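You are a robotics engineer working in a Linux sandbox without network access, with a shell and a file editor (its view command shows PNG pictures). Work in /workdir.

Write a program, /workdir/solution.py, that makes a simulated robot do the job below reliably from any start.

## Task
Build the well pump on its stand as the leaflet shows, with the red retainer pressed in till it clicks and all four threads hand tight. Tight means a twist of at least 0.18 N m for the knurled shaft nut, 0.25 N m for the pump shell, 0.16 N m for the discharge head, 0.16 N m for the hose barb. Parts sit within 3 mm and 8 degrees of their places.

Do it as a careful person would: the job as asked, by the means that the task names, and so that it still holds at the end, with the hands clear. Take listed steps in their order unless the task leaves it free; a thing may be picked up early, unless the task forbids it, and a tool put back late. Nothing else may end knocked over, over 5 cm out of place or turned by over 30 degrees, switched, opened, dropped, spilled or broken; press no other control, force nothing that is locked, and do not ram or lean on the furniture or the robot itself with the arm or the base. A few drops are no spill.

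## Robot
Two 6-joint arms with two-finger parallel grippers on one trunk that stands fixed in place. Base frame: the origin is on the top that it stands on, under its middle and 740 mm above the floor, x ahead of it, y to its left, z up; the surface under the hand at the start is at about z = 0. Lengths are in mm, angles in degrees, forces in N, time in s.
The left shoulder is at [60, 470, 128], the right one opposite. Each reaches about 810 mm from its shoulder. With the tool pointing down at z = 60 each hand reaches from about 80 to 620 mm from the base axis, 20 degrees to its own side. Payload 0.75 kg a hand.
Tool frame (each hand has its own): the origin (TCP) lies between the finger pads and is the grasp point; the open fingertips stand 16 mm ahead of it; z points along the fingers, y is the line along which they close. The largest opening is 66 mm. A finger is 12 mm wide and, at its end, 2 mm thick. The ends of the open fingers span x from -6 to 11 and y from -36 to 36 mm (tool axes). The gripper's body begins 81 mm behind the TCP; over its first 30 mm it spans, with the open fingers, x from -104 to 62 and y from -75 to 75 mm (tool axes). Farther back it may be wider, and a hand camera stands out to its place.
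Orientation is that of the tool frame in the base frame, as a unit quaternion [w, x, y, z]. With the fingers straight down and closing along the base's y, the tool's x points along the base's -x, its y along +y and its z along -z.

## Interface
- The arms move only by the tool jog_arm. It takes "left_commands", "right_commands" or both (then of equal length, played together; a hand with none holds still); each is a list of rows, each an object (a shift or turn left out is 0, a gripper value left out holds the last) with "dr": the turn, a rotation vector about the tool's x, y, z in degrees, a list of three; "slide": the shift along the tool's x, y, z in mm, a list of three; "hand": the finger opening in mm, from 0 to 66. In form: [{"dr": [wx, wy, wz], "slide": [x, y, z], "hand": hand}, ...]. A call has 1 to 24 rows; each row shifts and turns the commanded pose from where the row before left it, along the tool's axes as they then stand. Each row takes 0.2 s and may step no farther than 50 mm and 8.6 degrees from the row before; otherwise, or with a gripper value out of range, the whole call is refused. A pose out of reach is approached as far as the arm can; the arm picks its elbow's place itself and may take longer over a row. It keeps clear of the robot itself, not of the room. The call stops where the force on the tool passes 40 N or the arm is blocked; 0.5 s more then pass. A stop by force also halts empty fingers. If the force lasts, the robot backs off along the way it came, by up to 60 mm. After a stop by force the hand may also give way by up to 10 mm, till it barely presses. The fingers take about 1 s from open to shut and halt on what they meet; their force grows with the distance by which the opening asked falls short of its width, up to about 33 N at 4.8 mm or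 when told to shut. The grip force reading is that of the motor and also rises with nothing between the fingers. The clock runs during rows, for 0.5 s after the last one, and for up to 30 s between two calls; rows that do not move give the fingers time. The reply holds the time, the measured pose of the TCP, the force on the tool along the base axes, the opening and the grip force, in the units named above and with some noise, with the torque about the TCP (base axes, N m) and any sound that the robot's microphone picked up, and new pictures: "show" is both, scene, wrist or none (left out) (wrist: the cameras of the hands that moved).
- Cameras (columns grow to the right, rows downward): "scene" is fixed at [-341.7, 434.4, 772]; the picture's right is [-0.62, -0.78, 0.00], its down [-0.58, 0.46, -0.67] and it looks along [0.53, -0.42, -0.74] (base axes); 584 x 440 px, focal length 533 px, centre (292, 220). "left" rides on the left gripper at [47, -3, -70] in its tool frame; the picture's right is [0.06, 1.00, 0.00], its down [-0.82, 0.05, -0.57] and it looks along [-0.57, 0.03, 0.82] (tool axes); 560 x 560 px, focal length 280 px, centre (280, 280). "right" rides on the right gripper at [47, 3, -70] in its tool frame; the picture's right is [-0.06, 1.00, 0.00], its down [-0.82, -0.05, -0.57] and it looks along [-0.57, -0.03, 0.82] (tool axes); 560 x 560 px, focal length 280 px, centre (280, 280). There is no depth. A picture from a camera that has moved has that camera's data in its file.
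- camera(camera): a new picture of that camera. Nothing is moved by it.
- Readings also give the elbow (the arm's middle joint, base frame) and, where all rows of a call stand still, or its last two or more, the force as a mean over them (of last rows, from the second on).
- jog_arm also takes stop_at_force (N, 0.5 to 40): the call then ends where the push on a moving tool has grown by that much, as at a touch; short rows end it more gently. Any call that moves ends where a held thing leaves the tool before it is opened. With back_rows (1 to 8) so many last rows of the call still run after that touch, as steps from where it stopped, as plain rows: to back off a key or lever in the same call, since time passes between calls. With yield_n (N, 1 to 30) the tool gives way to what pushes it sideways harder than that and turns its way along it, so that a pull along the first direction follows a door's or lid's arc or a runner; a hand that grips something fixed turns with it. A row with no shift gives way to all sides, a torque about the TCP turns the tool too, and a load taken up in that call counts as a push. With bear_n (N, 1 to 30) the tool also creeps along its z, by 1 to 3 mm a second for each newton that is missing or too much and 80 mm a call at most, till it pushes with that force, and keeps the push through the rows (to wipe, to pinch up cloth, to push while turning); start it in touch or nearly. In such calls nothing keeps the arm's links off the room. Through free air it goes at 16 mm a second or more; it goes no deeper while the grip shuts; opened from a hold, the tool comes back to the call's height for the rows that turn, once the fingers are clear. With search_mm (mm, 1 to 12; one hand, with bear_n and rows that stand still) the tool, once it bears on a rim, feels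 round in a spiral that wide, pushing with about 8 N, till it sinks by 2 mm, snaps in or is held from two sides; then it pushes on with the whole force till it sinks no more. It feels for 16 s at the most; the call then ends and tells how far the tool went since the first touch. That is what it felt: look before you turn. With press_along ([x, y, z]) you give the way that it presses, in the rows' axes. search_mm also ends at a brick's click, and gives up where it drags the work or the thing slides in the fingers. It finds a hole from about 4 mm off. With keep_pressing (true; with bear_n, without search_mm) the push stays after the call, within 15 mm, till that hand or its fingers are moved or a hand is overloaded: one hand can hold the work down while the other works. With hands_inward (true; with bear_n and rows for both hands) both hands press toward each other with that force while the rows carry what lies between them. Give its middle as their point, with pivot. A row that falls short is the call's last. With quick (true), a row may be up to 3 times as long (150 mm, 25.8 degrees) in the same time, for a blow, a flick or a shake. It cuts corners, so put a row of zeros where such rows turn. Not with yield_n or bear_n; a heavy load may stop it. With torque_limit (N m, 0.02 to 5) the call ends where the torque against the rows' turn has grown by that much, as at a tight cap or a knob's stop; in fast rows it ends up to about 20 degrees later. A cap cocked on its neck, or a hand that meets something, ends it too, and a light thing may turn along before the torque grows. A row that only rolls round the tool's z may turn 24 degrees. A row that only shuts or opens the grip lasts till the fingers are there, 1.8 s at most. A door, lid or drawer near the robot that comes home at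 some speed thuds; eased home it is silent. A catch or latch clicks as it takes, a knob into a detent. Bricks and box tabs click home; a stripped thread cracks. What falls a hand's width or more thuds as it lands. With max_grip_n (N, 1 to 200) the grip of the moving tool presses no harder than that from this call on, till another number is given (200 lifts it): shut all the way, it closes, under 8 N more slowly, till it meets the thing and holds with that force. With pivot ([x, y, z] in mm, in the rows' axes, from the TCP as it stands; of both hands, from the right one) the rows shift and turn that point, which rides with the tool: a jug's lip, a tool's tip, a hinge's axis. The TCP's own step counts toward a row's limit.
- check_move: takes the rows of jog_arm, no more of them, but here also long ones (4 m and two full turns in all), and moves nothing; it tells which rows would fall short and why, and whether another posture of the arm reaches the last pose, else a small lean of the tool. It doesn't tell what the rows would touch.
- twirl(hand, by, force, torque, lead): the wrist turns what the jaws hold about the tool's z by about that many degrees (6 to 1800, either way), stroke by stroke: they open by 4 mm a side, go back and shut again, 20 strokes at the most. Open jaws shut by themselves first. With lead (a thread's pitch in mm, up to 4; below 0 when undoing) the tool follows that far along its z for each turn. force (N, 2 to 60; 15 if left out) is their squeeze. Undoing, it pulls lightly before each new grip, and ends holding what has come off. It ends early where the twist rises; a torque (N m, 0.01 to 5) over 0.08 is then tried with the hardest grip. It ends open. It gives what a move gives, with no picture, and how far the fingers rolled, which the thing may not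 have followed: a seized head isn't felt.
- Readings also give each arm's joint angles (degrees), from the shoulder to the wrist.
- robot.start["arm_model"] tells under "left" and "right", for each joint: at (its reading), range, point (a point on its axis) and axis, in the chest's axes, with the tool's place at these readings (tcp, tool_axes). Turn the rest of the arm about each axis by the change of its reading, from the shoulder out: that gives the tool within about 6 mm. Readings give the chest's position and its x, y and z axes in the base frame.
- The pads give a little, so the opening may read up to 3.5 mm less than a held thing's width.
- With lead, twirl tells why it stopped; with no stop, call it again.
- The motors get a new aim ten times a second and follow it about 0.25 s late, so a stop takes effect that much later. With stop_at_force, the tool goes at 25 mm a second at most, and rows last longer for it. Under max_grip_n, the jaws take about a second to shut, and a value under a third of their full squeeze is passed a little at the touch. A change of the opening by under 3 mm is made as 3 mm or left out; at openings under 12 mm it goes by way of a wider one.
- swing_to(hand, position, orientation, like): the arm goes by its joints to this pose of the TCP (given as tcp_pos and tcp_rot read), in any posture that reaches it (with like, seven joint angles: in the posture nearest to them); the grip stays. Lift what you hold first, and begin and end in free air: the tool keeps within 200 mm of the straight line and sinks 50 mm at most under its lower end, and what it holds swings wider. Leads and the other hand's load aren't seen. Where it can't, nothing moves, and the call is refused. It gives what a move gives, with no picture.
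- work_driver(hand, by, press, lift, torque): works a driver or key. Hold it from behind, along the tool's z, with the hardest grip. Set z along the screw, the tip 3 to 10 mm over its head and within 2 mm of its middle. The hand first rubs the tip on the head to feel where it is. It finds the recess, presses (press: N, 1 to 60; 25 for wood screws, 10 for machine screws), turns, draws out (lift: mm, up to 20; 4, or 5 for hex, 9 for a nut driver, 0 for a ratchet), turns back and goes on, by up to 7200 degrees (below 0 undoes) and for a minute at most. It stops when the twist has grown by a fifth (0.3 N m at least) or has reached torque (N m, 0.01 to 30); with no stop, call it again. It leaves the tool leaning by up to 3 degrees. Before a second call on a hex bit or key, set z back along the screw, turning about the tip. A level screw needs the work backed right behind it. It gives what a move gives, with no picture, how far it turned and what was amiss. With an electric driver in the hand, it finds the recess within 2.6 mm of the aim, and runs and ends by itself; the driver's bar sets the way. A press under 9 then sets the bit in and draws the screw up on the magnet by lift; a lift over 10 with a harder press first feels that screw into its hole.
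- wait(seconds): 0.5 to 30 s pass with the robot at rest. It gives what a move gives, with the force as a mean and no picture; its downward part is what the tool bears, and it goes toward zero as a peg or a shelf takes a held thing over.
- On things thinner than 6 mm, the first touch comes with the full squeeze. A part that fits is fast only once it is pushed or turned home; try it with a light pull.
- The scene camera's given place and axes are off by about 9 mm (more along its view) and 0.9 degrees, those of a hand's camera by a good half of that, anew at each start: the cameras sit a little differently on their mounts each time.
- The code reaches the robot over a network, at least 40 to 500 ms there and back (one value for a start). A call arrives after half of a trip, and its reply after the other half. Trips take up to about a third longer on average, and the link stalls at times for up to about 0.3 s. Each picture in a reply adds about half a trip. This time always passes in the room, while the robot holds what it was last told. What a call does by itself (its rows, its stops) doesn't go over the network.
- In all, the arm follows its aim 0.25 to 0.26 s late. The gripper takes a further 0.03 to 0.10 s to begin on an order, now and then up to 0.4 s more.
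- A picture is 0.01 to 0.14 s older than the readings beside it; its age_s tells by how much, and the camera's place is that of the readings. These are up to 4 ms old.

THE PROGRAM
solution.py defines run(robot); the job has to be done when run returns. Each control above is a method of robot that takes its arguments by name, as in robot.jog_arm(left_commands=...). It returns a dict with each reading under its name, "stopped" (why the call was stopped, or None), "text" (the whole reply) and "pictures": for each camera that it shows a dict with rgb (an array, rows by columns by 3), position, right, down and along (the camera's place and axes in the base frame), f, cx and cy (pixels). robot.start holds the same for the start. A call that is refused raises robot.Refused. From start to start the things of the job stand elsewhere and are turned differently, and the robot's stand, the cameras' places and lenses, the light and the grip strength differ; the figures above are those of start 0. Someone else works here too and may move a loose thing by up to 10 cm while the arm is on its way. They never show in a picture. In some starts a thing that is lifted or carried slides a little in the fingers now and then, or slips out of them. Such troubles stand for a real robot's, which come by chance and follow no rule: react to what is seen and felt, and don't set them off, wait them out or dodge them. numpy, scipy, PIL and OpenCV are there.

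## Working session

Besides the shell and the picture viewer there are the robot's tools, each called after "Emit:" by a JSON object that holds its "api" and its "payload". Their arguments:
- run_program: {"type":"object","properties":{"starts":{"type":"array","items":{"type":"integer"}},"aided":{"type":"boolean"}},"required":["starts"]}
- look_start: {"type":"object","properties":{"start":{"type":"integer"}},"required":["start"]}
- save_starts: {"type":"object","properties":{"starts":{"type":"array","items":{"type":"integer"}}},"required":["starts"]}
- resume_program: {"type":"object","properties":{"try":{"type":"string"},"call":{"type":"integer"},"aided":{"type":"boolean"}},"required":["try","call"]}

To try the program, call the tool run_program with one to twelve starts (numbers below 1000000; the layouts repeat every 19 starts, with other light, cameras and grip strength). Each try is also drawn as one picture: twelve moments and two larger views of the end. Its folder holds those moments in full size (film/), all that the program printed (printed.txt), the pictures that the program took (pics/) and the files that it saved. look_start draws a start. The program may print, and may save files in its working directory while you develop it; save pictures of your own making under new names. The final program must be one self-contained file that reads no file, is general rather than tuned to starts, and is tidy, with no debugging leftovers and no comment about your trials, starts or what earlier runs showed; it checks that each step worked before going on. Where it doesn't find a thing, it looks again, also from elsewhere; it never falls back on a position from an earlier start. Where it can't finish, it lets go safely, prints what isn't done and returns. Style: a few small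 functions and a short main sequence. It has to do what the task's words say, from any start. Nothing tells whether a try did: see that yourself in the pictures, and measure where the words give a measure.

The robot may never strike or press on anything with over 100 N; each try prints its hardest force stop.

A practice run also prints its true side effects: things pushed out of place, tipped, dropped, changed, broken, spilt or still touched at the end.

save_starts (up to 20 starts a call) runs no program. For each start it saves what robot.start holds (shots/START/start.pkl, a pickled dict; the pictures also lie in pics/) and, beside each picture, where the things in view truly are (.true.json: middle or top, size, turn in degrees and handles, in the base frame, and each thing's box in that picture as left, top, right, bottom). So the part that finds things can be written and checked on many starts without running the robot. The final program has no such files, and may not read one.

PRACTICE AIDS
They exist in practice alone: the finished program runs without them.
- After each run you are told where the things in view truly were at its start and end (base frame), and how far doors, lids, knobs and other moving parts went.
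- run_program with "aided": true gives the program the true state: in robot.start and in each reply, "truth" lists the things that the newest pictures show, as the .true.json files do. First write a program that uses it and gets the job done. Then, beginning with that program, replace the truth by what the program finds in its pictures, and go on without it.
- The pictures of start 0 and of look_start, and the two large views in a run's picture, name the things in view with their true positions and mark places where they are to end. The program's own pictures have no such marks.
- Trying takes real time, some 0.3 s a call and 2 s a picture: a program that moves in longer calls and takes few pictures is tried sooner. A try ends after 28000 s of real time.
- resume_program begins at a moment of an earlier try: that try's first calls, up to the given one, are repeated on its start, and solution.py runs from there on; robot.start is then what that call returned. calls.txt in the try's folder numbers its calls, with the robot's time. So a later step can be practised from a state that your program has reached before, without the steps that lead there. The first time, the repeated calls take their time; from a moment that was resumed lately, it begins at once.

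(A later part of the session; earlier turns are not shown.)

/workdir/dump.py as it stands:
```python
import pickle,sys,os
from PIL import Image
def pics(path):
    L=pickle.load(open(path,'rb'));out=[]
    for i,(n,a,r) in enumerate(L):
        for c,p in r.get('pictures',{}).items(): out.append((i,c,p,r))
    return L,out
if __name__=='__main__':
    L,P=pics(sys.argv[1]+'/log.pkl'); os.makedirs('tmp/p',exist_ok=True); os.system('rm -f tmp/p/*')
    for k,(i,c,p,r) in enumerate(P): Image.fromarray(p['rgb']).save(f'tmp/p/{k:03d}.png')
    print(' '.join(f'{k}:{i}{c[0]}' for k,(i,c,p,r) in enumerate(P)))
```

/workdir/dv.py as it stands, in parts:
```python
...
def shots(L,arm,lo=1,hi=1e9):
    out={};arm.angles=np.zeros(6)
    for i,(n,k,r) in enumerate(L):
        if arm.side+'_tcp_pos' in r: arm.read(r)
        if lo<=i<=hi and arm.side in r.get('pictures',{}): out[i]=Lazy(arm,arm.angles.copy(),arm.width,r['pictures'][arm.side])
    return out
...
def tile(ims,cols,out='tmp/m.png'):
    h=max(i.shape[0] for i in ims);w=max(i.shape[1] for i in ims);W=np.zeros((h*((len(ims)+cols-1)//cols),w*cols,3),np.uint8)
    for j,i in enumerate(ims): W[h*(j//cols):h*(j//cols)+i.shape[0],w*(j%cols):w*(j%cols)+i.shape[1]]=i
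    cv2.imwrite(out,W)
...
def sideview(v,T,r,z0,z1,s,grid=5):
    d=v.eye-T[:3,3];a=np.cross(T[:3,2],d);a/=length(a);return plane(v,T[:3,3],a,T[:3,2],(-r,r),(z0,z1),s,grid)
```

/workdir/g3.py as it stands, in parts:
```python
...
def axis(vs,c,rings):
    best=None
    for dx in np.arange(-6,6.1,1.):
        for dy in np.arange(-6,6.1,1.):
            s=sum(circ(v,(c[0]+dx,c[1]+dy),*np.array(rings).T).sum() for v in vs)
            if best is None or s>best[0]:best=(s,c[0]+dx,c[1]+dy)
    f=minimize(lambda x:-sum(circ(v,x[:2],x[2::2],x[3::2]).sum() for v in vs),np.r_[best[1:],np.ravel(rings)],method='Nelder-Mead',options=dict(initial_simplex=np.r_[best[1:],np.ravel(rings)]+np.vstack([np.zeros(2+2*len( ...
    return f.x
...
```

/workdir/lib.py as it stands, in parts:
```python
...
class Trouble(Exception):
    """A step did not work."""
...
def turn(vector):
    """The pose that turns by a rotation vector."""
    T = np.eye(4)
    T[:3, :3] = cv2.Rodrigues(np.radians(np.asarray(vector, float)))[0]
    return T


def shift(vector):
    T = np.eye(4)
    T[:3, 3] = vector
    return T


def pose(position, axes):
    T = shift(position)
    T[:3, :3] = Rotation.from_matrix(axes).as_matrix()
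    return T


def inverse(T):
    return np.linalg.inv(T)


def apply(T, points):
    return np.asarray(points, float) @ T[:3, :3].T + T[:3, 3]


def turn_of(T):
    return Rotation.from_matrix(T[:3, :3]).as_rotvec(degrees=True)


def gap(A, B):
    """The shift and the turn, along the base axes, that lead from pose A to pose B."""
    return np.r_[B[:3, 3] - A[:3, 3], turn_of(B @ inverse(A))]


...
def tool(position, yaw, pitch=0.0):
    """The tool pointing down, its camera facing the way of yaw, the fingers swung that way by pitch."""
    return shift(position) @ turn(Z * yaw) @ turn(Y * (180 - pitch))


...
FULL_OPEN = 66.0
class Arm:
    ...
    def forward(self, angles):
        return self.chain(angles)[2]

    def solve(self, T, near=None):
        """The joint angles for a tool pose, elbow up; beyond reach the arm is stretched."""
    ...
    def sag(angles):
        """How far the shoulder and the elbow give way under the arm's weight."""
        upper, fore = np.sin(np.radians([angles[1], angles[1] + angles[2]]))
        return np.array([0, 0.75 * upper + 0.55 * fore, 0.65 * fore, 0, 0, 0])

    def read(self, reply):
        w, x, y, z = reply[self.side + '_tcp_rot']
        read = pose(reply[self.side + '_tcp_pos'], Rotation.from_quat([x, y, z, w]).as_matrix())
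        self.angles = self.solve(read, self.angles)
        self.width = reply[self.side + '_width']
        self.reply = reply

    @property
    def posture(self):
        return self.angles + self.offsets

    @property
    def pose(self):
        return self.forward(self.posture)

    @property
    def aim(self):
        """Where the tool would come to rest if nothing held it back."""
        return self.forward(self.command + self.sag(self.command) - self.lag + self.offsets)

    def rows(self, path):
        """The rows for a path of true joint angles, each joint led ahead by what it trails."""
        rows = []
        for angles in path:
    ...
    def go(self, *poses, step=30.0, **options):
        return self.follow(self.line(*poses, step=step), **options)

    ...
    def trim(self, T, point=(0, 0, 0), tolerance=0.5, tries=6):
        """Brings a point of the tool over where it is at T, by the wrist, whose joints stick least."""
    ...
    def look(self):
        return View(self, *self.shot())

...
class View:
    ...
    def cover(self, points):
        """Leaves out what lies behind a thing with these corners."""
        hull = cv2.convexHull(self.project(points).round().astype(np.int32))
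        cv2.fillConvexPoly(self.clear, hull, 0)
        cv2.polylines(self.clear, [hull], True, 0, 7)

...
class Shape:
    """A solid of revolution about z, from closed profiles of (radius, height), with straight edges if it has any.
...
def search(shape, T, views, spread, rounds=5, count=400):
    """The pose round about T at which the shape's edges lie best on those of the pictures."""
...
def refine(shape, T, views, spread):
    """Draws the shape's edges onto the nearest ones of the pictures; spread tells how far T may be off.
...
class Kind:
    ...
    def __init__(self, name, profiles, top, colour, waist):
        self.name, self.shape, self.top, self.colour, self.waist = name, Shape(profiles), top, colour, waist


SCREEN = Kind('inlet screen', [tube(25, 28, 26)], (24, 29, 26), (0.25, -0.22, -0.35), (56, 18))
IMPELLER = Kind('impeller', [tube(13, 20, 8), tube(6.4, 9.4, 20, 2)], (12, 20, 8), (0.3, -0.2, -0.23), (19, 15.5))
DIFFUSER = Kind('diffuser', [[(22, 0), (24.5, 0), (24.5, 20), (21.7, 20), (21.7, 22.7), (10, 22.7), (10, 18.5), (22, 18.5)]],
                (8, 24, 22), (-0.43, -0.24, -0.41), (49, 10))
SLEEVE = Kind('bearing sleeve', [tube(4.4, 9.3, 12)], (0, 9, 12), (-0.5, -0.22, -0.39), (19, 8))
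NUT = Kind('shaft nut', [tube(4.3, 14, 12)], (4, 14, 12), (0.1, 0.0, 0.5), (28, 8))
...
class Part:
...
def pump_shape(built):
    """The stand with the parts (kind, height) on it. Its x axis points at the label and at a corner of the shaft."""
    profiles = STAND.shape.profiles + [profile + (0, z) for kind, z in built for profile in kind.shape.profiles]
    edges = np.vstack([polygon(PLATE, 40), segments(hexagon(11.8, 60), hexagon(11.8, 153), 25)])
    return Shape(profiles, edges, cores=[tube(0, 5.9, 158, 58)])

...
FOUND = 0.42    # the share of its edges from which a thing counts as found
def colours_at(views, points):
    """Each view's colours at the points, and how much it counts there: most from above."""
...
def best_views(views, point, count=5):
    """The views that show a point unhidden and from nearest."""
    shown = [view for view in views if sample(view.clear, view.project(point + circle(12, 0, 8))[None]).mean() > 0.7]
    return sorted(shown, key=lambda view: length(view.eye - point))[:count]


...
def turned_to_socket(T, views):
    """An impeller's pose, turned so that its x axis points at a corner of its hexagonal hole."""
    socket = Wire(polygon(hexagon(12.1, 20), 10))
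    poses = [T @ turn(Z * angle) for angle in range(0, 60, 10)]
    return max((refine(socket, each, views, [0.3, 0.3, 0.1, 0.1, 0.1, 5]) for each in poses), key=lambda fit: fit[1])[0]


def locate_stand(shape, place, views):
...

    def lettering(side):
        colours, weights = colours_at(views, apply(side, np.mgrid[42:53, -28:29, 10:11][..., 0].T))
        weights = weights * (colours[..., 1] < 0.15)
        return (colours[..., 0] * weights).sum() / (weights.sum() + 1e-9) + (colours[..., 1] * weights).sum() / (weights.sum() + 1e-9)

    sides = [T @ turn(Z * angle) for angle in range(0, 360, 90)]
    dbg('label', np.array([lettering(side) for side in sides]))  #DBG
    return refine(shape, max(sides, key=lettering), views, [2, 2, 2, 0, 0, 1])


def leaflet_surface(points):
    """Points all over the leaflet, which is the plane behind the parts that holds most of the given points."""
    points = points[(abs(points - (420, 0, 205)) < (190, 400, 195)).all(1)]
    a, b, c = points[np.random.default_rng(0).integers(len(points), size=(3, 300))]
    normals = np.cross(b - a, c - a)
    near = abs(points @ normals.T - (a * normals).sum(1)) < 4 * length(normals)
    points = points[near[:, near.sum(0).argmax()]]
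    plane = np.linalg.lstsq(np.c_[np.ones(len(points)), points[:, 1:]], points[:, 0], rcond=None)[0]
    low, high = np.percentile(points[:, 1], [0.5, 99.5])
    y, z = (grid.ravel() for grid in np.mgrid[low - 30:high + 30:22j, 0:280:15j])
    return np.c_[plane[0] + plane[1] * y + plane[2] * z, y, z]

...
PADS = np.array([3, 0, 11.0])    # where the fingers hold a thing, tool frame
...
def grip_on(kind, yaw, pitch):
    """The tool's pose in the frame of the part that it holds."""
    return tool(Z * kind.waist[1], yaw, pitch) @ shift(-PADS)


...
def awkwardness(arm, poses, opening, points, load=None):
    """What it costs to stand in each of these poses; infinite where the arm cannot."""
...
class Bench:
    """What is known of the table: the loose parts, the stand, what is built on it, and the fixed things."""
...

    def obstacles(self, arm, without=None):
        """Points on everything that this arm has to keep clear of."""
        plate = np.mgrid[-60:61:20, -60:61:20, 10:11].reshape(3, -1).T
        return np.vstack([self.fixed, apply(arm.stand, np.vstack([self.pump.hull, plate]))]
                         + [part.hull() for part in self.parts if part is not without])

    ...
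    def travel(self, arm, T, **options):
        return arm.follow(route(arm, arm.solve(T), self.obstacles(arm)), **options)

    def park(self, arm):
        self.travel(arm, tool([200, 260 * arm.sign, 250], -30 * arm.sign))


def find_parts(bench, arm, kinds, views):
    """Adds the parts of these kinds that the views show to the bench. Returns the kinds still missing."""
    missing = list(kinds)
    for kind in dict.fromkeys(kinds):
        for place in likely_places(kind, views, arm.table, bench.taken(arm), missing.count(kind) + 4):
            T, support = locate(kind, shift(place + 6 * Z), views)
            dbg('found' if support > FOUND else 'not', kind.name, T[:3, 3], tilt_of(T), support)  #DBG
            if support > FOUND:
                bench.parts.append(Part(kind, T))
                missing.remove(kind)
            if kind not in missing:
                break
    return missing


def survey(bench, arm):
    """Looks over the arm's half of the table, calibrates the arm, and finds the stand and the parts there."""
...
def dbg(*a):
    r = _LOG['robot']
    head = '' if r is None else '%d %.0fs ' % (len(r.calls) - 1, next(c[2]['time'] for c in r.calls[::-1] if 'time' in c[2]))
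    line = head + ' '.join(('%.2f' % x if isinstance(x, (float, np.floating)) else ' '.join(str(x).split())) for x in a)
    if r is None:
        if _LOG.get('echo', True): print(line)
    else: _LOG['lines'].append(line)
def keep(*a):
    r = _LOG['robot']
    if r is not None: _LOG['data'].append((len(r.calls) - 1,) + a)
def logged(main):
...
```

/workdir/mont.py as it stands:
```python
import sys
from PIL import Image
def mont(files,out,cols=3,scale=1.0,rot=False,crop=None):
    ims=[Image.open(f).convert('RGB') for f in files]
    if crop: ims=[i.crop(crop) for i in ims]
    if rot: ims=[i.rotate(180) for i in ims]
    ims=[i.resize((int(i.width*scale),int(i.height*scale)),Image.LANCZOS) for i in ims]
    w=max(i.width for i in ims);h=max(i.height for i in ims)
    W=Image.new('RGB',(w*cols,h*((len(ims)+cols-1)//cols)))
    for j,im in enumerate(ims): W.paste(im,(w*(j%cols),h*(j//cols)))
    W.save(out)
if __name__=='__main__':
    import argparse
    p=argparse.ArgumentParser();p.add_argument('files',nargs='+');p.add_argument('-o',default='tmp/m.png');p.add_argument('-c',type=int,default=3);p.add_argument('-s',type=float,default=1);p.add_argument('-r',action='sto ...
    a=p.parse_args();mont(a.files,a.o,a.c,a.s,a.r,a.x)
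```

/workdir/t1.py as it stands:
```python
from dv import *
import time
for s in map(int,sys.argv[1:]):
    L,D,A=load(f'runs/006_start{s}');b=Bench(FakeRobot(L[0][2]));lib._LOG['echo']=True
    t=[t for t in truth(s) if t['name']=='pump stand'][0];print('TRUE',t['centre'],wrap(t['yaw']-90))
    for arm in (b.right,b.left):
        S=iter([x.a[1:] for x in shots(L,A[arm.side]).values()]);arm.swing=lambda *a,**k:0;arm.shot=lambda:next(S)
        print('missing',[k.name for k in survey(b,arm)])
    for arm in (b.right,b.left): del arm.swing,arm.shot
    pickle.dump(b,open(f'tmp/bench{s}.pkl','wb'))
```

```bash
cd /workdir && python - <<'E'
import re
p='src/f_find.py';s=open(p).read()
old=s[s.index("    def lettering(side):"):s.index("def leaflet_surface")]
new='''    def lettering(side):
        colours, weights = colours_at(views, apply(side, np.mgrid[42:53, -28:29, 10:11][..., 0].T))
        weights = weights * (colours[..., 1] < 0.15)    # not the brass
        white = (colours[..., :2].sum(-1) * weights).sum((1, 2)) / (weights.sum((1, 2)) + 1e-9)
        return np.percentile(white[weights.sum((1, 2)) > 0.2 * weights.sum((1, 2)).max()], 30)

    sides = [T @ turn(Z * angle) for angle in range(0, 360, 90)]
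    dbg('label', np.array([lettering(side) for side in sides]))  #DBG
    return refine(shape, max(sides, key=lettering), views, [2, 2, 2, 0.5, 0.5, 1])


'''
open(p,'w').write(s.replace(old,new))
E
cat > src/i_hand.py <<'E'

# ---------------------------------------------------------------- picking and placing

PITCHES = (0, 10, 20, 30, 38, 45, 52)
HOVER = 45.0    # how high above a part the hand looks at it


def opening_for(kind):
    return min(kind.waist[0] + 15, FULL_OPEN)


def on_pump(arm, height, angle, held):
    """The tool's pose when what it holds stands on the pump's axis."""
    return arm.stand @ shift(Z * height) @ turn(Z * angle) @ inverse(held)


def fitting(bench, arm, kind, held, seat, angles):
    """The best way to bring a held part to its seat: the cost, the turn about the axis, the height to let go at."""
    points, best = bench.obstacles(arm), (np.inf, 0, seat)
    for angle in angles:
        above = awkwardness(arm, [on_pump(arm, bench.top + 14, angle, held)], opening_for(kind), points)
        for slide in range(0, kind.slide + 1, 5):
            if above + slide / 4 >= best[0]:
                break
            poses = [on_pump(arm, z, angle, held) for z in (seat + slide - 2, seat + slide + 25)]
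            cost = max(above, awkwardness(arm, poses, opening_for(kind), points)) + slide / 4
            best = min(best, (cost, angle, seat + slide))
    return best


def taking(bench, arm, part, grip):
    """What it costs to take a part with this grip."""
    T = part.pose @ grip
    poses = [T, shift(Z * HOVER) @ T]
    return awkwardness(arm, poses, opening_for(part.kind), bench.obstacles(arm, part)) + 10 * abs(T[2, 1])


def choose(bench, arm, kind, seat):
    """The part of this kind and the grip with which it comes to its seat most easily."""
    options = []
    for pitch in PITCHES:
        fits = {yaw: fitting(bench, arm, kind, inverse(grip_on(kind, 0, pitch)), seat, [yaw])[0] for yaw in range(0, 360, 10)}
        for part in (part for part in bench.parts if part.kind is kind):
            for yaw in fits:
                fit = min(cost for other, cost in fits.items() if (other - yaw) % kind.symmetry == 0)
                if fit < np.inf:
                    options.append((fit + taking(bench, arm, part, grip_on(kind, yaw, pitch)), yaw, pitch, part))
    cost, yaw, pitch, part = min(options, key=lambda option: option[0])
    dbg('choose', kind.name, part.pose[:3, 3], cost, yaw, pitch)  #DBG
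    if cost == np.inf:
        raise Trouble('the %s cannot be gripped' % kind.name)
    return part, grip_on(kind, yaw, pitch)


def look_at(arm, part, views, play):
    """Measures a loose part anew, with one more picture."""
    views.append(arm.look())
    shape = part.kind.shape
    T, support = refine(shape, search(shape, part.pose, views, [play, play, 1, 2, 2, 0]), views, [2, 2, 0.7, 1, 1, 0])
    dbg('look', part.kind.name, gap(part.pose, T), support)  #DBG
    if support < FOUND:
        raise Trouble('the %s is not where it was' % part.kind.name)
    part.pose = T


def pick(bench, arm, part, grip, force=15):
    kind, views = part.kind, []
    bench.travel(arm, shift(Z * HOVER) @ part.pose @ grip, hand=opening_for(kind), rest=2, look=True)
    look_at(arm, part, views, 6)
    arm.go(part.pose @ grip, step=12, rest=2, look=True)
    look_at(arm, part, views, 2)
    arm.trim(part.pose @ grip, PADS, tolerance=1.0)
    if kind is IMPELLER:
        T = turned_to_socket(part.pose, views)
        part.pose = T @ turn(Z * 60 * round(turn_of(inverse(T) @ part.pose)[2] / 60))
    arm.grip(0, max_grip_n=force)
    dbg('gripped', arm.width, gap(arm.pose, part.pose @ grip))  #DBG
    bench.parts.remove(part)
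    arm.load = Part(kind, inverse(arm.pose) @ part.pose)
    arm.load.pose[1, 3] -= apply(arm.load.pose, Z * kind.waist[1])[1]
    arm.go(shift(Z * HOVER) @ arm.pose, step=15)


def look_at_load(arm):
    """Measures the part in the fingers anew. Returns the view with that part left out."""
    view, load = arm.look(), arm.load
    shape, T = load.kind.shape, view.tool @ load.pose
    T, support = refine(shape, search(shape, T, [view], [2, 2, 2, 5, 5, 0]), [view], [1, 1, 1, 3, 3, 0])
    dbg('load', gap(load.pose, inverse(view.tool) @ T), support, arm.width)  #DBG
    if support < FOUND or abs(arm.width - load.kind.waist[0]) > 5:
        raise Trouble('the %s has slipped' % load.kind.name)
    load.pose = inverse(view.tool) @ T
    view.cover(apply(T, shape.hull))
    return view


def look_at_stand(bench, arm, view):
    T = search(bench.pump, arm.stand, [view], [4, 4, 0, 0, 0, 2])
    T, support = refine(bench.pump, T, [view], [2, 2, 0, 0, 0, 1])
    dbg('stand', gap(arm.stand, T), support)  #DBG
    arm.stand = T


def lower(arm, T, step=3.0):
    """Goes down to a pose. Returns by how much the tool stays above it."""
    arm.go(T, step=step, touching=True, rest=2)
    dbg('lower', T[2, 3], gap(T, arm.pose), arm.reply[arm.side + '_contact_force'])  #DBG
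    return gap(T, arm.pose)[2]


def fit(bench, arm, seat):
    """Brings the held part down the pump's axis to its seat, and lets go."""
    kind = arm.load.kind
    cost, angle, height = fitting(bench, arm, kind, arm.load.pose, seat, range(0, 360, kind.symmetry))
    dbg('fitting', cost, angle, height)  #DBG

    def at(z):
        return on_pump(arm, z, angle, arm.load.pose)

    bench.travel(arm, at(bench.top + 14), rest=2, look=True)
    look_at_stand(bench, arm, look_at_load(arm))
    for gate, depth in kind.gates(seat, bench.top):
        if gate + 4 < height:
            break
        arm.go(at(gate + 4), step=10)
        arm.trim(at(gate + 4), arm.load.pose[:3, 3])
        arm.look()  #DBG
        if lower(arm, at(max(gate - depth, height - 3))) > 4:
            look_at_load(arm)  #DBG
            raise Trouble('the %s does not go on' % kind.name)
    if height < gate - depth:
        lower(arm, at(height), step=8)
    look_at_load(arm)  #DBG
    arm.grip(opening_for(kind))
    arm.load = None
    arm.go(arm.pose @ shift(-30 * Z), step=10, rest=2, look=True)
    view = arm.look()
    bench.add(kind, seat)
    look_at_stand(bench, arm, view)
    place = arm.stand @ shift(Z * seat)
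    T, support = refine(kind.shape, search(kind.shape, place, [view], [1, 1, 6, 3, 3, 0]), [view], [0.5, 0.5, 3, 2, 2, 0])
    dbg('SEAT', kind.name, gap(place, T), support)  #DBG
E
python - <<'E'
p='/workdir/src/e_parts.py';s=open(p).read()
s=s.replace("""        self.name, self.shape, self.top, self.colour, self.waist = name, Shape(profiles), top, colour, waist
""","""        self.name, self.shape, self.top, self.colour, self.waist = name, Shape(profiles), top, colour, waist
        self.symmetry = 60 if name == 'impeller' else 10
        self.slide = 25

    def gates(self, seat, top):
        return {'impeller': [(186, 8), (158, 12)], 'diffuser': [(186 - 18.5, 8), (seat + 5.5, 9)], 'inlet screen': [(57.7, 14)],
                'bearing sleeve': [(186, 8)]}[self.name]
""")
open(p,'w').write(s)
p='/workdir/src/h_bench.py';s=open(p).read()
s=s.replace("""    def obstacles(self""","""    @property
    def top(self):
        return self.pump.height

    def add(self, kind, height):
        self.built.append((kind, height))
        self.pump = pump_shape(self.built)

    def obstacles(self""")
s=s.replace("""            if support > FOUND:
                bench.parts.append(Part(kind, T))""","""            if support > FOUND:
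                bench.parts.append(Part(kind, turned_to_socket(T, best_views(views, T[:3, 3])) if kind is IMPELLER else T))""")
open(p,'w').write(s)
E
cat >> src/z_dev.py <<'E'
def checkpoint(bench, name):
    kinds = {id(v): k for k, v in globals().items() if isinstance(v, Kind)}
    def arm(a):
        d = {k: v for k, v in vars(a).items() if k not in ('robot', 'reply', 'load')}
        d['load'] = a.load and (kinds[id(a.load.kind)], a.load.pose)
        return d
    rest = {k: v for k, v in vars(bench).items() if k not in ('left', 'right', 'parts', 'built', 'pump')}
    state = dict(left=arm(bench.left), right=arm(bench.right), parts=[(kinds[id(p.kind)], p.pose) for p in bench.parts],
                 built=[(kinds[id(k)], z) for k, z in bench.built], rest=rest)
    keep('state', name, pickle.dumps(state)); dbg('=====', name)
def restore(robot, blob):
    state, g = pickle.loads(blob), globals()
    bench = object.__new__(Bench); vars(bench).update(state['rest'])
    for side in ('left', 'right'):
        a = object.__new__(Arm); vars(a).update(state[side]); a.robot = robot; a.reply = {}
        a.load = a.load and Part(g[a.load[0]], a.load[1]); setattr(bench, side, a)
    bench.parts = [Part(g[k], T) for k, T in state['parts']]
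    bench.built = [(g[k], z) for k, z in state['built']]; bench.pump = pump_shape(bench.built)
    return bench
RESUME = None
E
cat > build.py <<'E'
"""build.py [extra.py [RUNDIR checkpoint]] | final"""
import sys,glob,re,pickle,zlib,base64
def source(extra=None,final=False):
    s=''.join(open(f).read() for f in sorted(glob.glob('/workdir/src/[a-y]_*.py')))
    if final: return ''.join(l for l in s.splitlines(True) if not l.rstrip().endswith('#DBG'))
    s+=open('/workdir/src/z_dev.py').read()
    if extra and extra!='-': s+='\n'+open(extra).read()
    return s
if __name__=='__main__':
    a=sys.argv[1] if len(sys.argv)>1 else None
    s=source(final=True) if a=='final' else source(a)+'\nrun = logged(run)\n'
    if len(sys.argv)>3:
        d=[d for d in pickle.load(open(sys.argv[2]+'/data.pkl','rb')) if d[1]=='state' and d[2]==sys.argv[3]][-1]
        s+='import zlib,base64\nRESUME=(%r,zlib.decompress(base64.b64decode(%r)))\n'%(d[2],base64.b64encode(zlib.compress(d[3])))
        print('resume at call',d[0])
    compile(s,'solution.py','exec');open('/workdir/solution.py','w').write(s);open('/workdir/lib.py','w').write(source())
E
cat > e3.py <<'E'
def begin(bench):
    for arm in (bench.left, bench.right):
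        arm.go(shift([-20, 0, 25]) @ arm.pose, tool([200, 260 * arm.sign, 250], 0, 0))
    for arm in (bench.right, bench.left):
        dbg('missing', [k.name for k in survey(bench, arm)])
def put(side, kind, seat, park=False):
    def step(bench):
        arm = getattr(bench, side)
        pick(bench, arm, *choose(bench, arm, kind, seat))
        fit(bench, arm, seat)
        if park: bench.park(arm)
    return step
STEPS = [('survey', begin), ('screen', put('right', SCREEN, 15, True))]
for k in range(5):
    STEPS += [('imp%d' % k, put('left', IMPELLER, 59 + 20 * k)), ('dif%d' % k, put('left', DIFFUSER, 55 + 20 * k))]
STEPS += [('sleeve', put('left', SLEEVE, 159, True))]
def run(robot):
    bench = restore(robot, RESUME[1]) if RESUME else Bench(robot)
    first = [n for n, _ in STEPS].index(RESUME[0]) if RESUME else 0
    for name, step in STEPS[first:]:
        if name != 'survey': checkpoint(bench, name)
        step(bench)
    checkpoint(bench, 'end')
E
python build.py e3.py; (OMP_NUM_THREADS=1 python t1.py 0 1 4 6 > tmp/a.txt 2>&1 & OMP_NUM_THREADS=1 python t1.py 11 12 14 18 > tmp/b.txt 2>&1; wait); cat tmp/a.txt tmp/b.txt | grep -v -E '^(found|not|calib|fingers|trunk|missing|stand|TRUE)'
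cat > t4.py <<'E'
from dv import *
import time
for s in map(int,sys.argv[1:]):
    b=pickle.load(open(f'tmp/bench{s}.pkl','rb'));print('layout',s,[ (a.stand[:3,2]*57.3)[:2] for a in (b.left,b.right)])
    for p in b.parts: p.kind=[k for k in vars(lib).values() if isinstance(k,Kind) and k.name==p.kind.name][0]
    todo=[('right',SCREEN,15)]+[x for k in range(5) for x in (('left',IMPELLER,59+20*k),('left',DIFFUSER,55+20*k))]+[('left',SLEEVE,159)]
    for side,kind,seat in todo:
        arm=getattr(b,side);t=time.time()
        try:
            part,grip=choose(b,arm,kind,seat);b.parts.remove(part)
            c,a,h=fitting(b,arm,kind,inverse(grip),seat,range(0,360,kind.symmetry));print('     slide',h-seat,'%.1fs'%(time.time()-t))
        except (Trouble,ValueError) as e: print(e)
        b.add(kind,seat)
E
OMP_NUM_THREADS=1 python t4.py 0 | paste - - | cut -c1-130
```

```text
label [4.31 4.37 4.89 4.31]
label [4.56 4.57 5.1 4.58]
label [4.95 4.43 4.52 4.44]
label [5.17 4.88 4.87 4.72]
label [4.38 4.35 4.4 4.86]
label [4.42 4.41 4.34 4.96]
label [4.42 4.37 4.98 4.43]
label [4.64 4.66 5.09 4.68]
label [4.53 5.12 4.55 4.51]
label [4.53 4.93 4.48 4.56]
label [4.99 4.4 4.44 4.39]
label [5.06 4.61 4.56 4.9 ]
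label [4.47 5.03 4.44 4.42]
label [4.62 4.67 5.15 4.73]
label [4.37 4.41 4.41 4.92]
label [4.54 4.64 4.72 5.02]
layout 0 [array([ 0.26, -0.03]), array([0.33, 0.34])]	choose inlet screen [ 59.06 -182.81 9.42] 11.27 10 52
     slide 20 1.3s	choose impeller [ 23.48 216.39 10.81] 4.89 350 45
     slide 0 1.3s	choose diffuser [247.66 134.51 9.26] 6.04 30 52
     slide 0 1.5s	choose impeller [114.31 120.51 9.92] 4.02 150 38
     slide 0 1.4s	choose diffuser [247.71 216.57 8.25] 5.20 220 38
     slide 0 1.7s	choose impeller [ 97.25 216.35 9.97] 4.12 150 20
     slide 0 0.9s	choose diffuser [173.5 216.38 8.3 ] 4.61 50 30
     slide 0 1.2s	choose impeller [ 95.2 285.38 10.18] 4.91 10 30
     slide 0 0.6s	choose diffuser [173.35 298.72 8.4 ] 4.58 70 30
     slide 0 0.8s	choose impeller [ 29.43 322.07 10.55] 5.07 100 38
     slide 0 0.4s	choose diffuser [243.52 351.44 5.95] 4.91 90 45
     slide 0 0.5s	choose bearing sleeve [173.45 161.13 7.68] 3.48 290 10
     slide 0 0.6s	
```

Emit:
{"api": "run_program", "payload": {"starts": [0]}}

```text
start 0: the program ran to its end; ended at 126 s after 52 calls; force stops 0; side effects: wp impeller is still touched; picture: runs/008_start0/film.png
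truly, at the start (base frame, mm): pump stand middle [195.0, -36.0, 93.0], turned -82.0 degrees; impeller middle [95.0, 284.0, 18.0], turned 66.0 degrees; diffuser middle [243.0, 352.0, 17.0], turned 162.0 degrees; impeller middle [97.0, 215.0, 18.0], turned -90.0 degrees; diffuser middle [247.0, 215.0, 19.0], turned -90.0 degrees; impeller middle [114.0, 119.0, 18.0], turned 12.0 degrees; diffuser middle [247.0, 133.0, 19.0], turned -90.0 degrees; impeller middle [29.0, 321.0, 18.0], turned -173.0 degrees; diffuser middle [173.0, 297.0, 19.0], turned -90.0 degrees; impeller middle [23.0, 215.0, 18.0], turned -90.0 degrees; diffuser middle [173.0, 215.0, 19.0], turned -90.0 degrees; inlet screen middle [61.0, -181.0, 21.0], turned -61.0 degrees; bearing sleeve middle [173.0, 160.0, 14.0], turned 19.0 degrees; valve poppet middle [129.0, -181.0, 29.0], turned -89.0 degrees; knurled shaft nut middle [-12.0, 127.0, 14.0], turned 169.0 degrees; pump shell middle [220.0, -269.0, 86.0], turned -89.0 degrees
truly, at the end (base frame, mm): pump stand middle [195.0, -36.0, 93.0], turned -82.0 degrees; impeller middle [95.0, 284.0, 18.0], turned 66.0 degrees; diffuser middle [243.0, 352.0, 17.0], turned 162.0 degrees; impeller middle [97.0, 215.0, 18.0], turned -90.0 degrees; diffuser middle [247.0, 215.0, 19.0], turned -90.0 degrees; impeller middle [114.0, 119.0, 18.0], turned 12.0 degrees; diffuser middle [247.0, 133.0, 19.0], turned -90.0 degrees; impeller middle [29.0, 321.0, 18.0], turned -173.0 degrees; diffuser middle [173.0, 297.0, 19.0], turned -90.0 degrees; impeller middle [196.0, -37.0, 192.0], turned 157.0 degrees; diffuser middle [173.0, 215.0, 19.0], turned -90.0 degrees; inlet screen middle [195.0, -36.0, 31.0], turned -55.0 degrees; bearing sleeve middle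 [173.0, 160.0, 14.0], turned 19.0 degrees; valve poppet middle [129.0, -181.0, 29.0], turned -89.0 degrees; knurled shaft nut middle [-12.0, 127.0, 14.0], turned 169.0 degrees; pump shell middle [220.0, -269.0, 86.0], turned -89.0 degrees
Traceback (most recent call last):
  File "solution.py", line 991, in run
    try: main(robot)
         ~~~~^^^^^^^
  File "solution.py", line 1040, in run
    step(bench)
    ~~~~^^^^^^^
  File "solution.py", line 1028, in step
    fit(bench, arm, seat)
    ~~~^^^^^^^^^^^^^^^^^^
  File "solution.py", line 953, in fit
    raise Trouble('the %s does not go on' % kind.name)
<run_path>.Trouble: the impeller does not go on
```

```bash
cd /workdir && grep -v -E 'found|calib|label|trunk|fingers|Traceback' runs/008_start0/dbg.txt | cut -c1-150; python dump.py runs/008_start0; ls tmp/p | tail -12 | tr '\n' ' '
```

```text
12 31s stand [194.32 -38.71 -0.49] -172.71 0.59
12 31s missing []
22 62s stand [195.6 -35.39 1.39] -172.06 0.64
22 62s missing []
22 62s ===== screen
22 62s choose inlet screen [ 59.07 -182.84 9.73] 11.25 10 52
22 62s route 0
23 73s look inlet screen [-1.91 -0.7 -1.18 -1.26 1.06 -0. ] 0.46
24 75s look inlet screen [ 1.07 0.6 -0.66 0.94 0.25 -0. ] 0.51
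24 75s trim [-0.17 -0.15] [-0.28 0.65 0.32 0.12]
25 77s gripped 54.20 [-1.3 0.13 0.1 0.67 0.58 0.01]
26 78s fitting 8.86 180 35
26 78s route 22
27 82s load [-1.19 0.38 -0.25 -0.03 2.59 -0.06] 0.54 54.20
27 82s stand [-0.21 -0.56 -0. 0. -0. 0.63] 0.51
28 85s trim [-0.04 -0.88] [-0.9 -0.06 -0.08 -0.06]
29 86s trim [-0.05 0.67] [ 0.47 0.24 -0.02 0.09]
30 87s trim [0.15 0.07] [ 0.78 0.09 -0.05 -0.11]
32 90s lower 68.89 [ 0.27 1.3 1.59 0.29 -0.15 -0.22] [0.8, 0.0, 0.9]
33 91s lower 60.19 [ 0.41 1.17 1.98 0.36 -0.16 -0.3 ] [1.1, 0.5, 0.2]
34 91s load [ 0.87 -0.15 -1.05 -0.15 0.21 0.21] 0.83 53.90
36 94s stand [ 3.65 1.38 0. 0. 0. -0.06] 0.39
36 94s SEAT inlet screen [-1.64 0.31 2.19 0.15 -0.02 0.01] 0.39
36 94s route 33
37 99s ===== imp0
37 99s choose impeller [ 23.29 216.26 10.16] 4.90 350 45
37 99s route 0
38 104s look impeller [ 1.1 0.27 -0.99 0.38 -0.47 0.01] 0.61
39 106s look impeller [-0.84 0.01 0.63 -0.42 1.08 0. ] 0.63
39 106s trim [-0.73 -0.13] [ 0.61 -0.31 1.06 0.2 ]
40 108s gripped 17.70 [-1.77 0.08 1.09 -0.28 1.56 0.98]
41 109s fitting 2.75 60 59
41 109s route 107
43 118s load [-0.33 0.7 0.54 -0.14 -0.37 0.14] 0.74 17.70
43 118s stand [-0.5 0.14 0. -0. -0. -0.86] 0.58
44 119s trim [ 0.74 -0.38] [-0.92 -0.02 -0.15 0.17]
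45 120s trim [-0.24 -1.33] [ 0.16 -0.38 0.19 0.09]
46 121s trim [-0.24 -0.66] [ 2.05 -0.21 0.23 -0.13]
47 122s trim [1.18 0.92] [ 2.38 0.42 -0.36 -0.4 ]
48 123s trim [ 0.74 -1.08] [ 4.25 -0.23 -0.13 -0.32]
49 124s trim [ 0.28 -0.09] [ 3.95 -0.03 0.03 -0.26]
51 126s lower 203.86 [ 1.68 -0.2 4.45 -0.22 -0.23 0.43] [-0.2, 0.1, 1.3]
52 126s load [ 0.16 -0.45 0.3 -0.13 0.07 0.14] 0.72 17.70
0:0s 1:0r 2:0l 3:3r 4:4r 5:5r 6:6r 7:7r 8:8r 9:9r 10:10r 11:11r 12:12r 13:13l 14:14l 15:15l 16:16l 17:17l 18:18l 19:19l 20:20l 21:21l 22:22l 23:23r 24:24r 25:27r 26:31r 27:34r 28:36r 29:38l 30:39l 31:43l 32:50l 33:52l
022.png 023.png 024.png 025.png 026.png 027.png 028.png 029.png 030.png 031.png 032.png 033.png 
```

```bash
cd /workdir && cat > jt2.py <<'E'
from dv import *
def track(run,side):
    """true commanded joints and measured joints after each call"""
    L,D,A=load(run);a=A[side];a.angles=np.zeros(6);a.read(L[0][2]);C=a.forward(a.angles);c=a.angles.copy();out=[]
    for i,(n,k,r) in enumerate(L[1:],1):
        path=[]
        if n=='jog_arm' and side+'_commands' in k:
            for row in k[side+'_commands']:
                C=C@shift(row.get('slide',[0,0,0]))@turn(row.get('dr',[0,0,0]));c=a.solve(C,c);path.append(c)
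        if side+'_tcp_pos' in r:
            a.read(r)
            if path and (r['stopped'] or 'out of reach' in r['text']): C=a.forward(a.angles);c=a.angles.copy();path=None
            out.append((i,r['time'],path,c.copy(),a.angles.copy(),r))
    return a,out
if __name__=='__main__':
    a,out=track(sys.argv[1],sys.argv[2]);lo,hi=map(int,sys.argv[3:5])
    for p,o in zip(out,out[1:]):
        if lo<=o[0]<=hi: print(o[0],'%.1f'%(o[1]-p[1]),'dc',o[3]-p[3],'dq',o[4]-p[4],'e',o[3]-o[4]+a.sag(o[4]))
E
python jt2.py runs/008_start0 left 38 52;python jt2.py runs/008_start0 right 27 36; python mont.py tmp/p/02[5-8].png tmp/p/03[0-3].png -c 4 -s 0.7 -r
```

```text
38 5.1 dc [ -66.82   11.     31.94   42.44  -27.65 -122.29] dq [ -66.21   11.29   31.81   42.58  -27.34 -122.66] e [-0.47  0.48  0.33 -0.5  -0.15  0.2 ]
39 1.8 dc [-0.1   7.54  2.28  2.24 -6.85 -6.22] dq [-0.08  7.45  2.37  2.47 -6.95 -6.35] e [-0.5   0.59  0.15 -0.74 -0.05  0.32]
40 1.9 dc [0. 0. 0. 0. 0. 0.] dq [-0.01  0.33  0.02  0.36  0.17 -0.32] e [-0.49  0.26  0.13 -1.1  -0.23  0.64]
41 1.3 dc [ 0.2  -7.96 -3.27 -2.02  7.48  7.05] dq [-0.   -7.2  -2.9  -2.46  7.52  7.07] e [-0.28 -0.52 -0.16 -0.66 -0.27  0.62]
42 6.6 dc [ 69.93 -11.21 -37.67 -73.21  10.06 185.56] dq [  69.35  -11.33  -38.17  -72.99    9.89 -174.45] e [  0.29  -0.41   0.52  -0.87  -0.1  360.64]
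43 2.1 dc [ -1.54  25.2  -11.16 -11.51 -21.82  28.82] dq [ -1.12  24.66 -11.57 -11.51 -21.76  28.95] e [ -0.13   0.44   0.93  -0.87  -0.16 360.51]
44 1.3 dc [-0.02  0.23  2.78 -0.69 -0.26  1.41] dq [ 0.03  0.19  1.76 -0.77  0.03  1.37] e [ -0.18   0.48   1.95  -0.79  -0.45 360.55]
45 0.9 dc [-0.   -0.    0.    0.37 -0.2  -0.  ] dq [-0.01 -0.03  0.02  0.55 -0.01 -0.25] e [ -0.16   0.51   1.93  -0.98  -0.64 360.79]
46 1.0 dc [ 0.   -0.   -0.   -0.69 -0.23  0.18] dq [-0.06 -0.01  0.44 -0.2  -0.6   0.26] e [ -0.11   0.52   1.49  -1.47  -0.27 360.7 ]
47 0.9 dc [ 0.    0.   -0.   -0.23 -0.1   0.1 ] dq [-0.   -0.06  0.56 -1.06 -0.64  0.49] e [ -0.1    0.57   0.92  -0.64   0.27 360.31]
48 1.0 dc [ 0.    0.    0.    0.82 -0.   -0.83] dq [ 0.   -0.    0.04  0.67  0.29 -0.34] e [ -0.1    0.58   0.89  -0.49  -0.02 359.82]
49 0.9 dc [ 0.    0.    0.   -0.38 -0.34  0.64] dq [-0.02  0.1  -0.16 -0.03 -0.11  0.18] e [ -0.09   0.48   1.05  -0.84  -0.26 360.28]
51 1.7 dc [ 0.56  0.42  0.97 -0.59 -0.73  1.38] dq [ 0.16  0.14  0.53 -0.29 -0.7   0.77] e [  0.31   0.76   1.48  -1.14  -0.28 360.88]
27 3.7 dc [-28.46   1.15 -31.79  -7.27  -4.96 -44.35] dq [-28.37  -0.07 -31.63  -6.51  -4.8  -44.84] e [-0.45  1.36 -0.62  0.42 -0.25 -0.73]
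28 3.6 dc [  1.8   11.46  15.95 -13.7  -12.17  27.47] dq [  1.05  11.56  14.58 -13.61 -12.1   26.62] e [ 0.3   1.28  0.62  0.34 -0.32  0.12]
29 1.0 dc [-0.    0.   -0.    0.52  0.42 -0.73] dq [0.04 0.1  0.15 0.09 0.18 0.02] e [ 0.26  1.18  0.47  0.76 -0.09 -0.63]
30 0.9 dc [-0.   -0.   -0.   -0.43 -0.41  0.68] dq [-0.   -0.01  0.1  -0.22 -0.25  0.19] e [ 0.26  1.19  0.37  0.55 -0.24 -0.13]
32 2.3 dc [ 0.02  2.2   0.73 -1.67 -0.98  3.32] dq [ 0.03  2.28  0.33 -1.69 -0.69  3.41] e [ 0.25  1.11  0.75  0.57 -0.53 -0.23]
33 1.3 dc [ 0.01  1.13  0.31 -0.83 -0.5   1.59] dq [-0.    1.09  0.3  -0.81 -0.43  1.63] e [ 0.27  1.16  0.75  0.55 -0.6  -0.28]
35 1.3 dc [0. 0. 0. 0. 0. 0.] dq [ 0.18  0.06 -0.01  0.11 -0.06 -0.11] e [ 0.09  1.1   0.76  0.44 -0.54 -0.17]
36 1.6 dc [ 3.6  -3.69  0.46  3.55  3.61 -2.11] dq [ 3.57 -2.72  0.61  3.16  3.32 -1.44] e [ 0.11  0.11  0.63  0.83 -0.25 -0.83]
```

View /workdir/tmp/m.png

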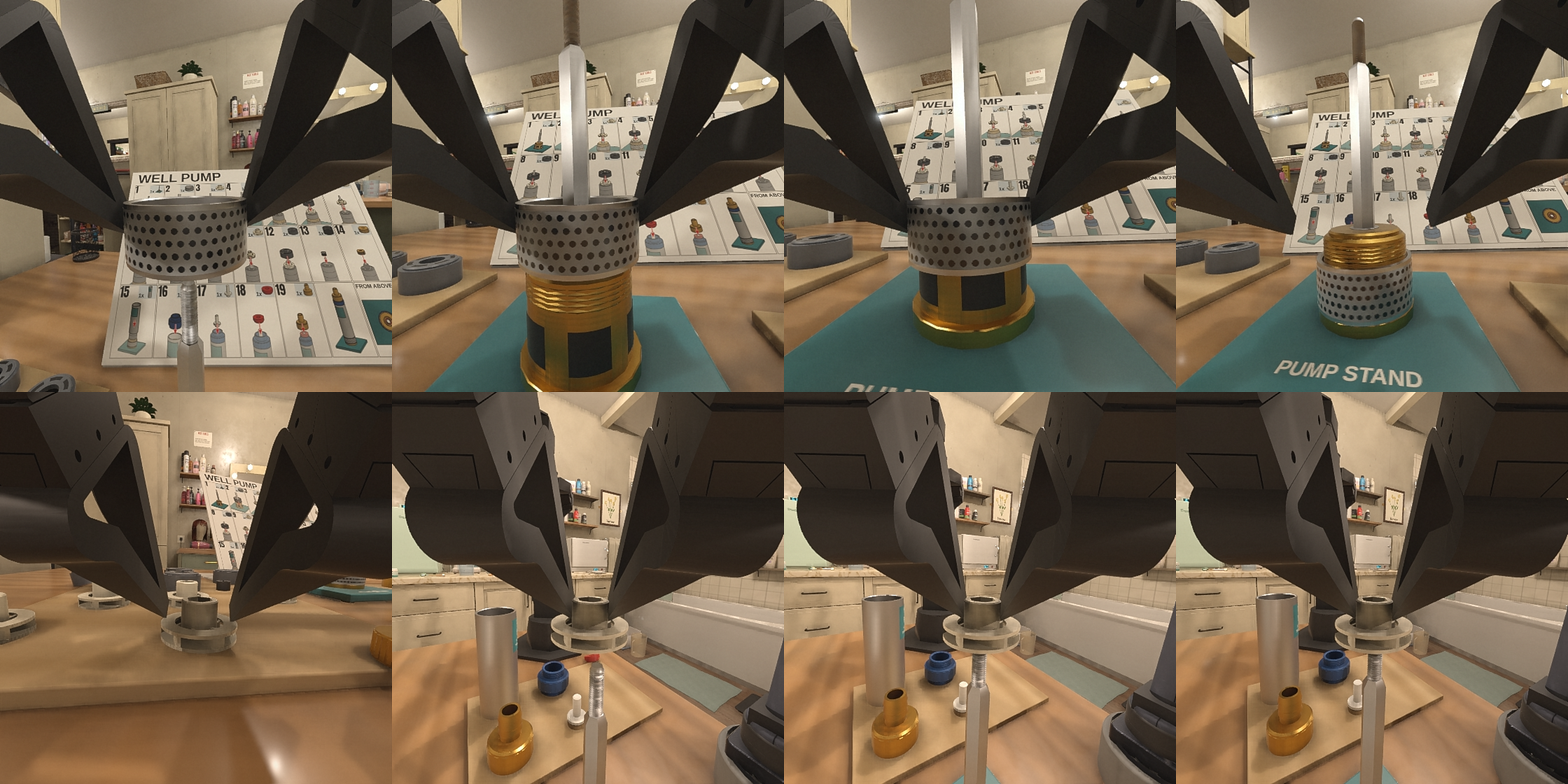

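```bash
cd /workdir
cat >> dv.py <<'E'
def state(run,name):
    d=[d for d in pickle.load(open(run+'/data.pkl','rb')) if d[1]=='state' and d[2]==name][-1]
    return restore(None,d[3])
E
cat > t5.py <<'E'
from dv import *
run='runs/008_start0';L,D,A=load(run);b=state(run,'screen');S=shots(L,A['right']);SL=shots(L,A['left'])
print([ (i,SL[i].a[1]) for i in (43,50)])
ims=[sideview(S[31](),b.right.stand,40,0,80,6),sideview(S[36](),b.right.stand,40,0,80,6),sideview(S[36](),b.right.stand,20,140,200,8),sideview(SL[43](),b.left.stand,25,145,225,6)]
tile(ims,4)
E
python t5.py
```

```text
[(43, array([ -59.86,   27.5 ,   68.94,  -46.19,   65.35, -285.33])), (50, array([ -59.92,   27.68,   71.6 ,  -47.03,   64.32, -283.6 ]))]
```

View /workdir/tmp/m.png

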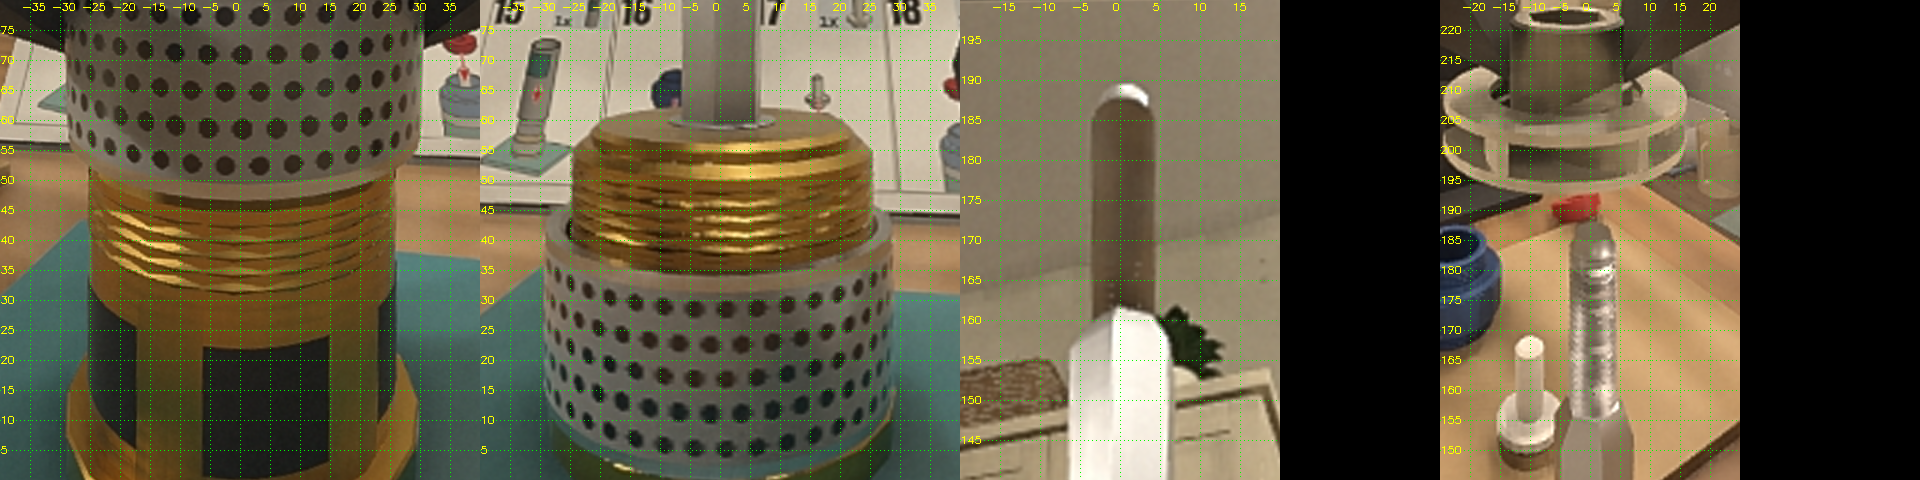

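```bash
cd /workdir && python - <<'E'
from dv import *
L,D,A=load('runs/008_start0')
for i in range(42,52):
    n,k,r=L[i]
    if n=='jog_arm': print(i,r['left_joint angles'],r['left_tcp_pos'],r['left_contact_force'],r['left_ft_torque'],k['left_commands'][0] if len(k['left_commands'])<3 else len(k['left_commands']))
print(L[46][2]['text'])
E
```

```text
42 [58.8, -8.4, 0.0, 91.7, 34.6, 87.1, -45.6] [140.5, 118.6, 306.4] [-0.1, -0.3, -1.3] [0.01, -0.01, 0.05] 24
43 [59.8, 16.3, 0.0, 80.1, 46.2, 65.4, -74.7] [201.8, -35.2, 231.4] [-2.0, 2.7, -0.2] [0.08, 0.02, -0.04] 8
44 [59.9, 16.4, 0.0, 82.0, 46.9, 65.3, -76.0] [198.1, -31.8, 220.3] [-0.1, -1.1, 0.8] [0.03, -0.01, 0.02] 3
45 [59.9, 16.4, 0.0, 82.0, 46.4, 65.3, -75.9] [198.9, -31.0, 219.2] [0.4, 1.1, 2.2] [-0.06, 0.01, -0.02] {'slide': [0.966, 0.942, -0.005], 'dr': [-0.2699, 0.2774, 0.1544]}
46 [59.9, 16.4, 0.0, 82.4, 46.7, 64.7, -76.1] [198.9, -31.6, 217.3] [1.3, -0.4, 0.4] [0.08, 0.0, -0.05] {'slide': [-2.306, 0.293, -0.014], 'dr': [-0.0833, -0.6613, -0.1195]}
47 [59.9, 16.4, 0.0, 82.8, 47.6, 64.2, -76.6] [197.8, -32.9, 217.0] [0.5, -1.1, -0.1] [0.05, 0.01, -0.04] {'slide': [-0.793, 0.163, -0.002], 'dr': [-0.0466, -0.2273, -0.0007]}
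48 [59.9, 16.5, 0.0, 82.8, 46.9, 64.6, -76.2] [198.1, -31.2, 215.1] [0.2, 1.4, 0.1] [-0.04, -0.03, 0.03] {'slide': [2.515, 0.596, -0.017], 'dr': [-0.1738, 0.7203, -0.476]}
49 [59.9, 16.5, 0.0, 82.8, 47.0, 64.3, -76.4] [198.5, -32.1, 215.4] [0.6, -0.4, -0.3] [0.08, 0.01, -0.01] {'slide': [-1.457, 0.865, -0.007], 'dr': [-0.2497, -0.4168, 0.4772]}
51 [59.8, 16.6, 0.0, 83.4, 47.3, 63.6, -77.2] [200.5, -32.4, 211.8] [-0.2, 0.1, 1.3] [0.05, 0.02, 0.07] 5
time: 121.1
left_tcp_pos: [198.9, -31.6, 217.3]
left_tcp_rot: [0.183, 0.799, 0.448, -0.356]
left_contact_force: [1.3, -0.4, 0.4]
left_ft_torque: [0.08, 0.0, -0.05]
left_width: 17.7
left_grip_force: 15.8
left_joint angles: [59.9, 16.4, 0.0, 82.4, 46.7, 64.7, -76.1]
left_elbow: [131.0, 347.1, 398.9]
right_tcp_pos: [199.3, -256.4, 254.5]
right_tcp_rot: [0.015, -0.285, 0.958, 0.012]
right_contact_force: [0.5, 0.5, 0.4]
right_ft_torque: [-0.03, 0.0, 0.0]
right_width: 66.1
right_grip_force: 0.1
right_joint angles: [56.9, -20.9, 0.0, 106.2, 0.0, 92.6, 23.8]
right_elbow: [32.0, -513.0, 430.1]
left joints allow a turn about the tool's z of: [90.0, -250.0]
chest position: [-0.1, -0.3, 128.0]
chest axes: [[1.0, 0.0, 0.0], [0.0, 1.0, 0.0], [0.0, 0.0, 1.0]]
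```

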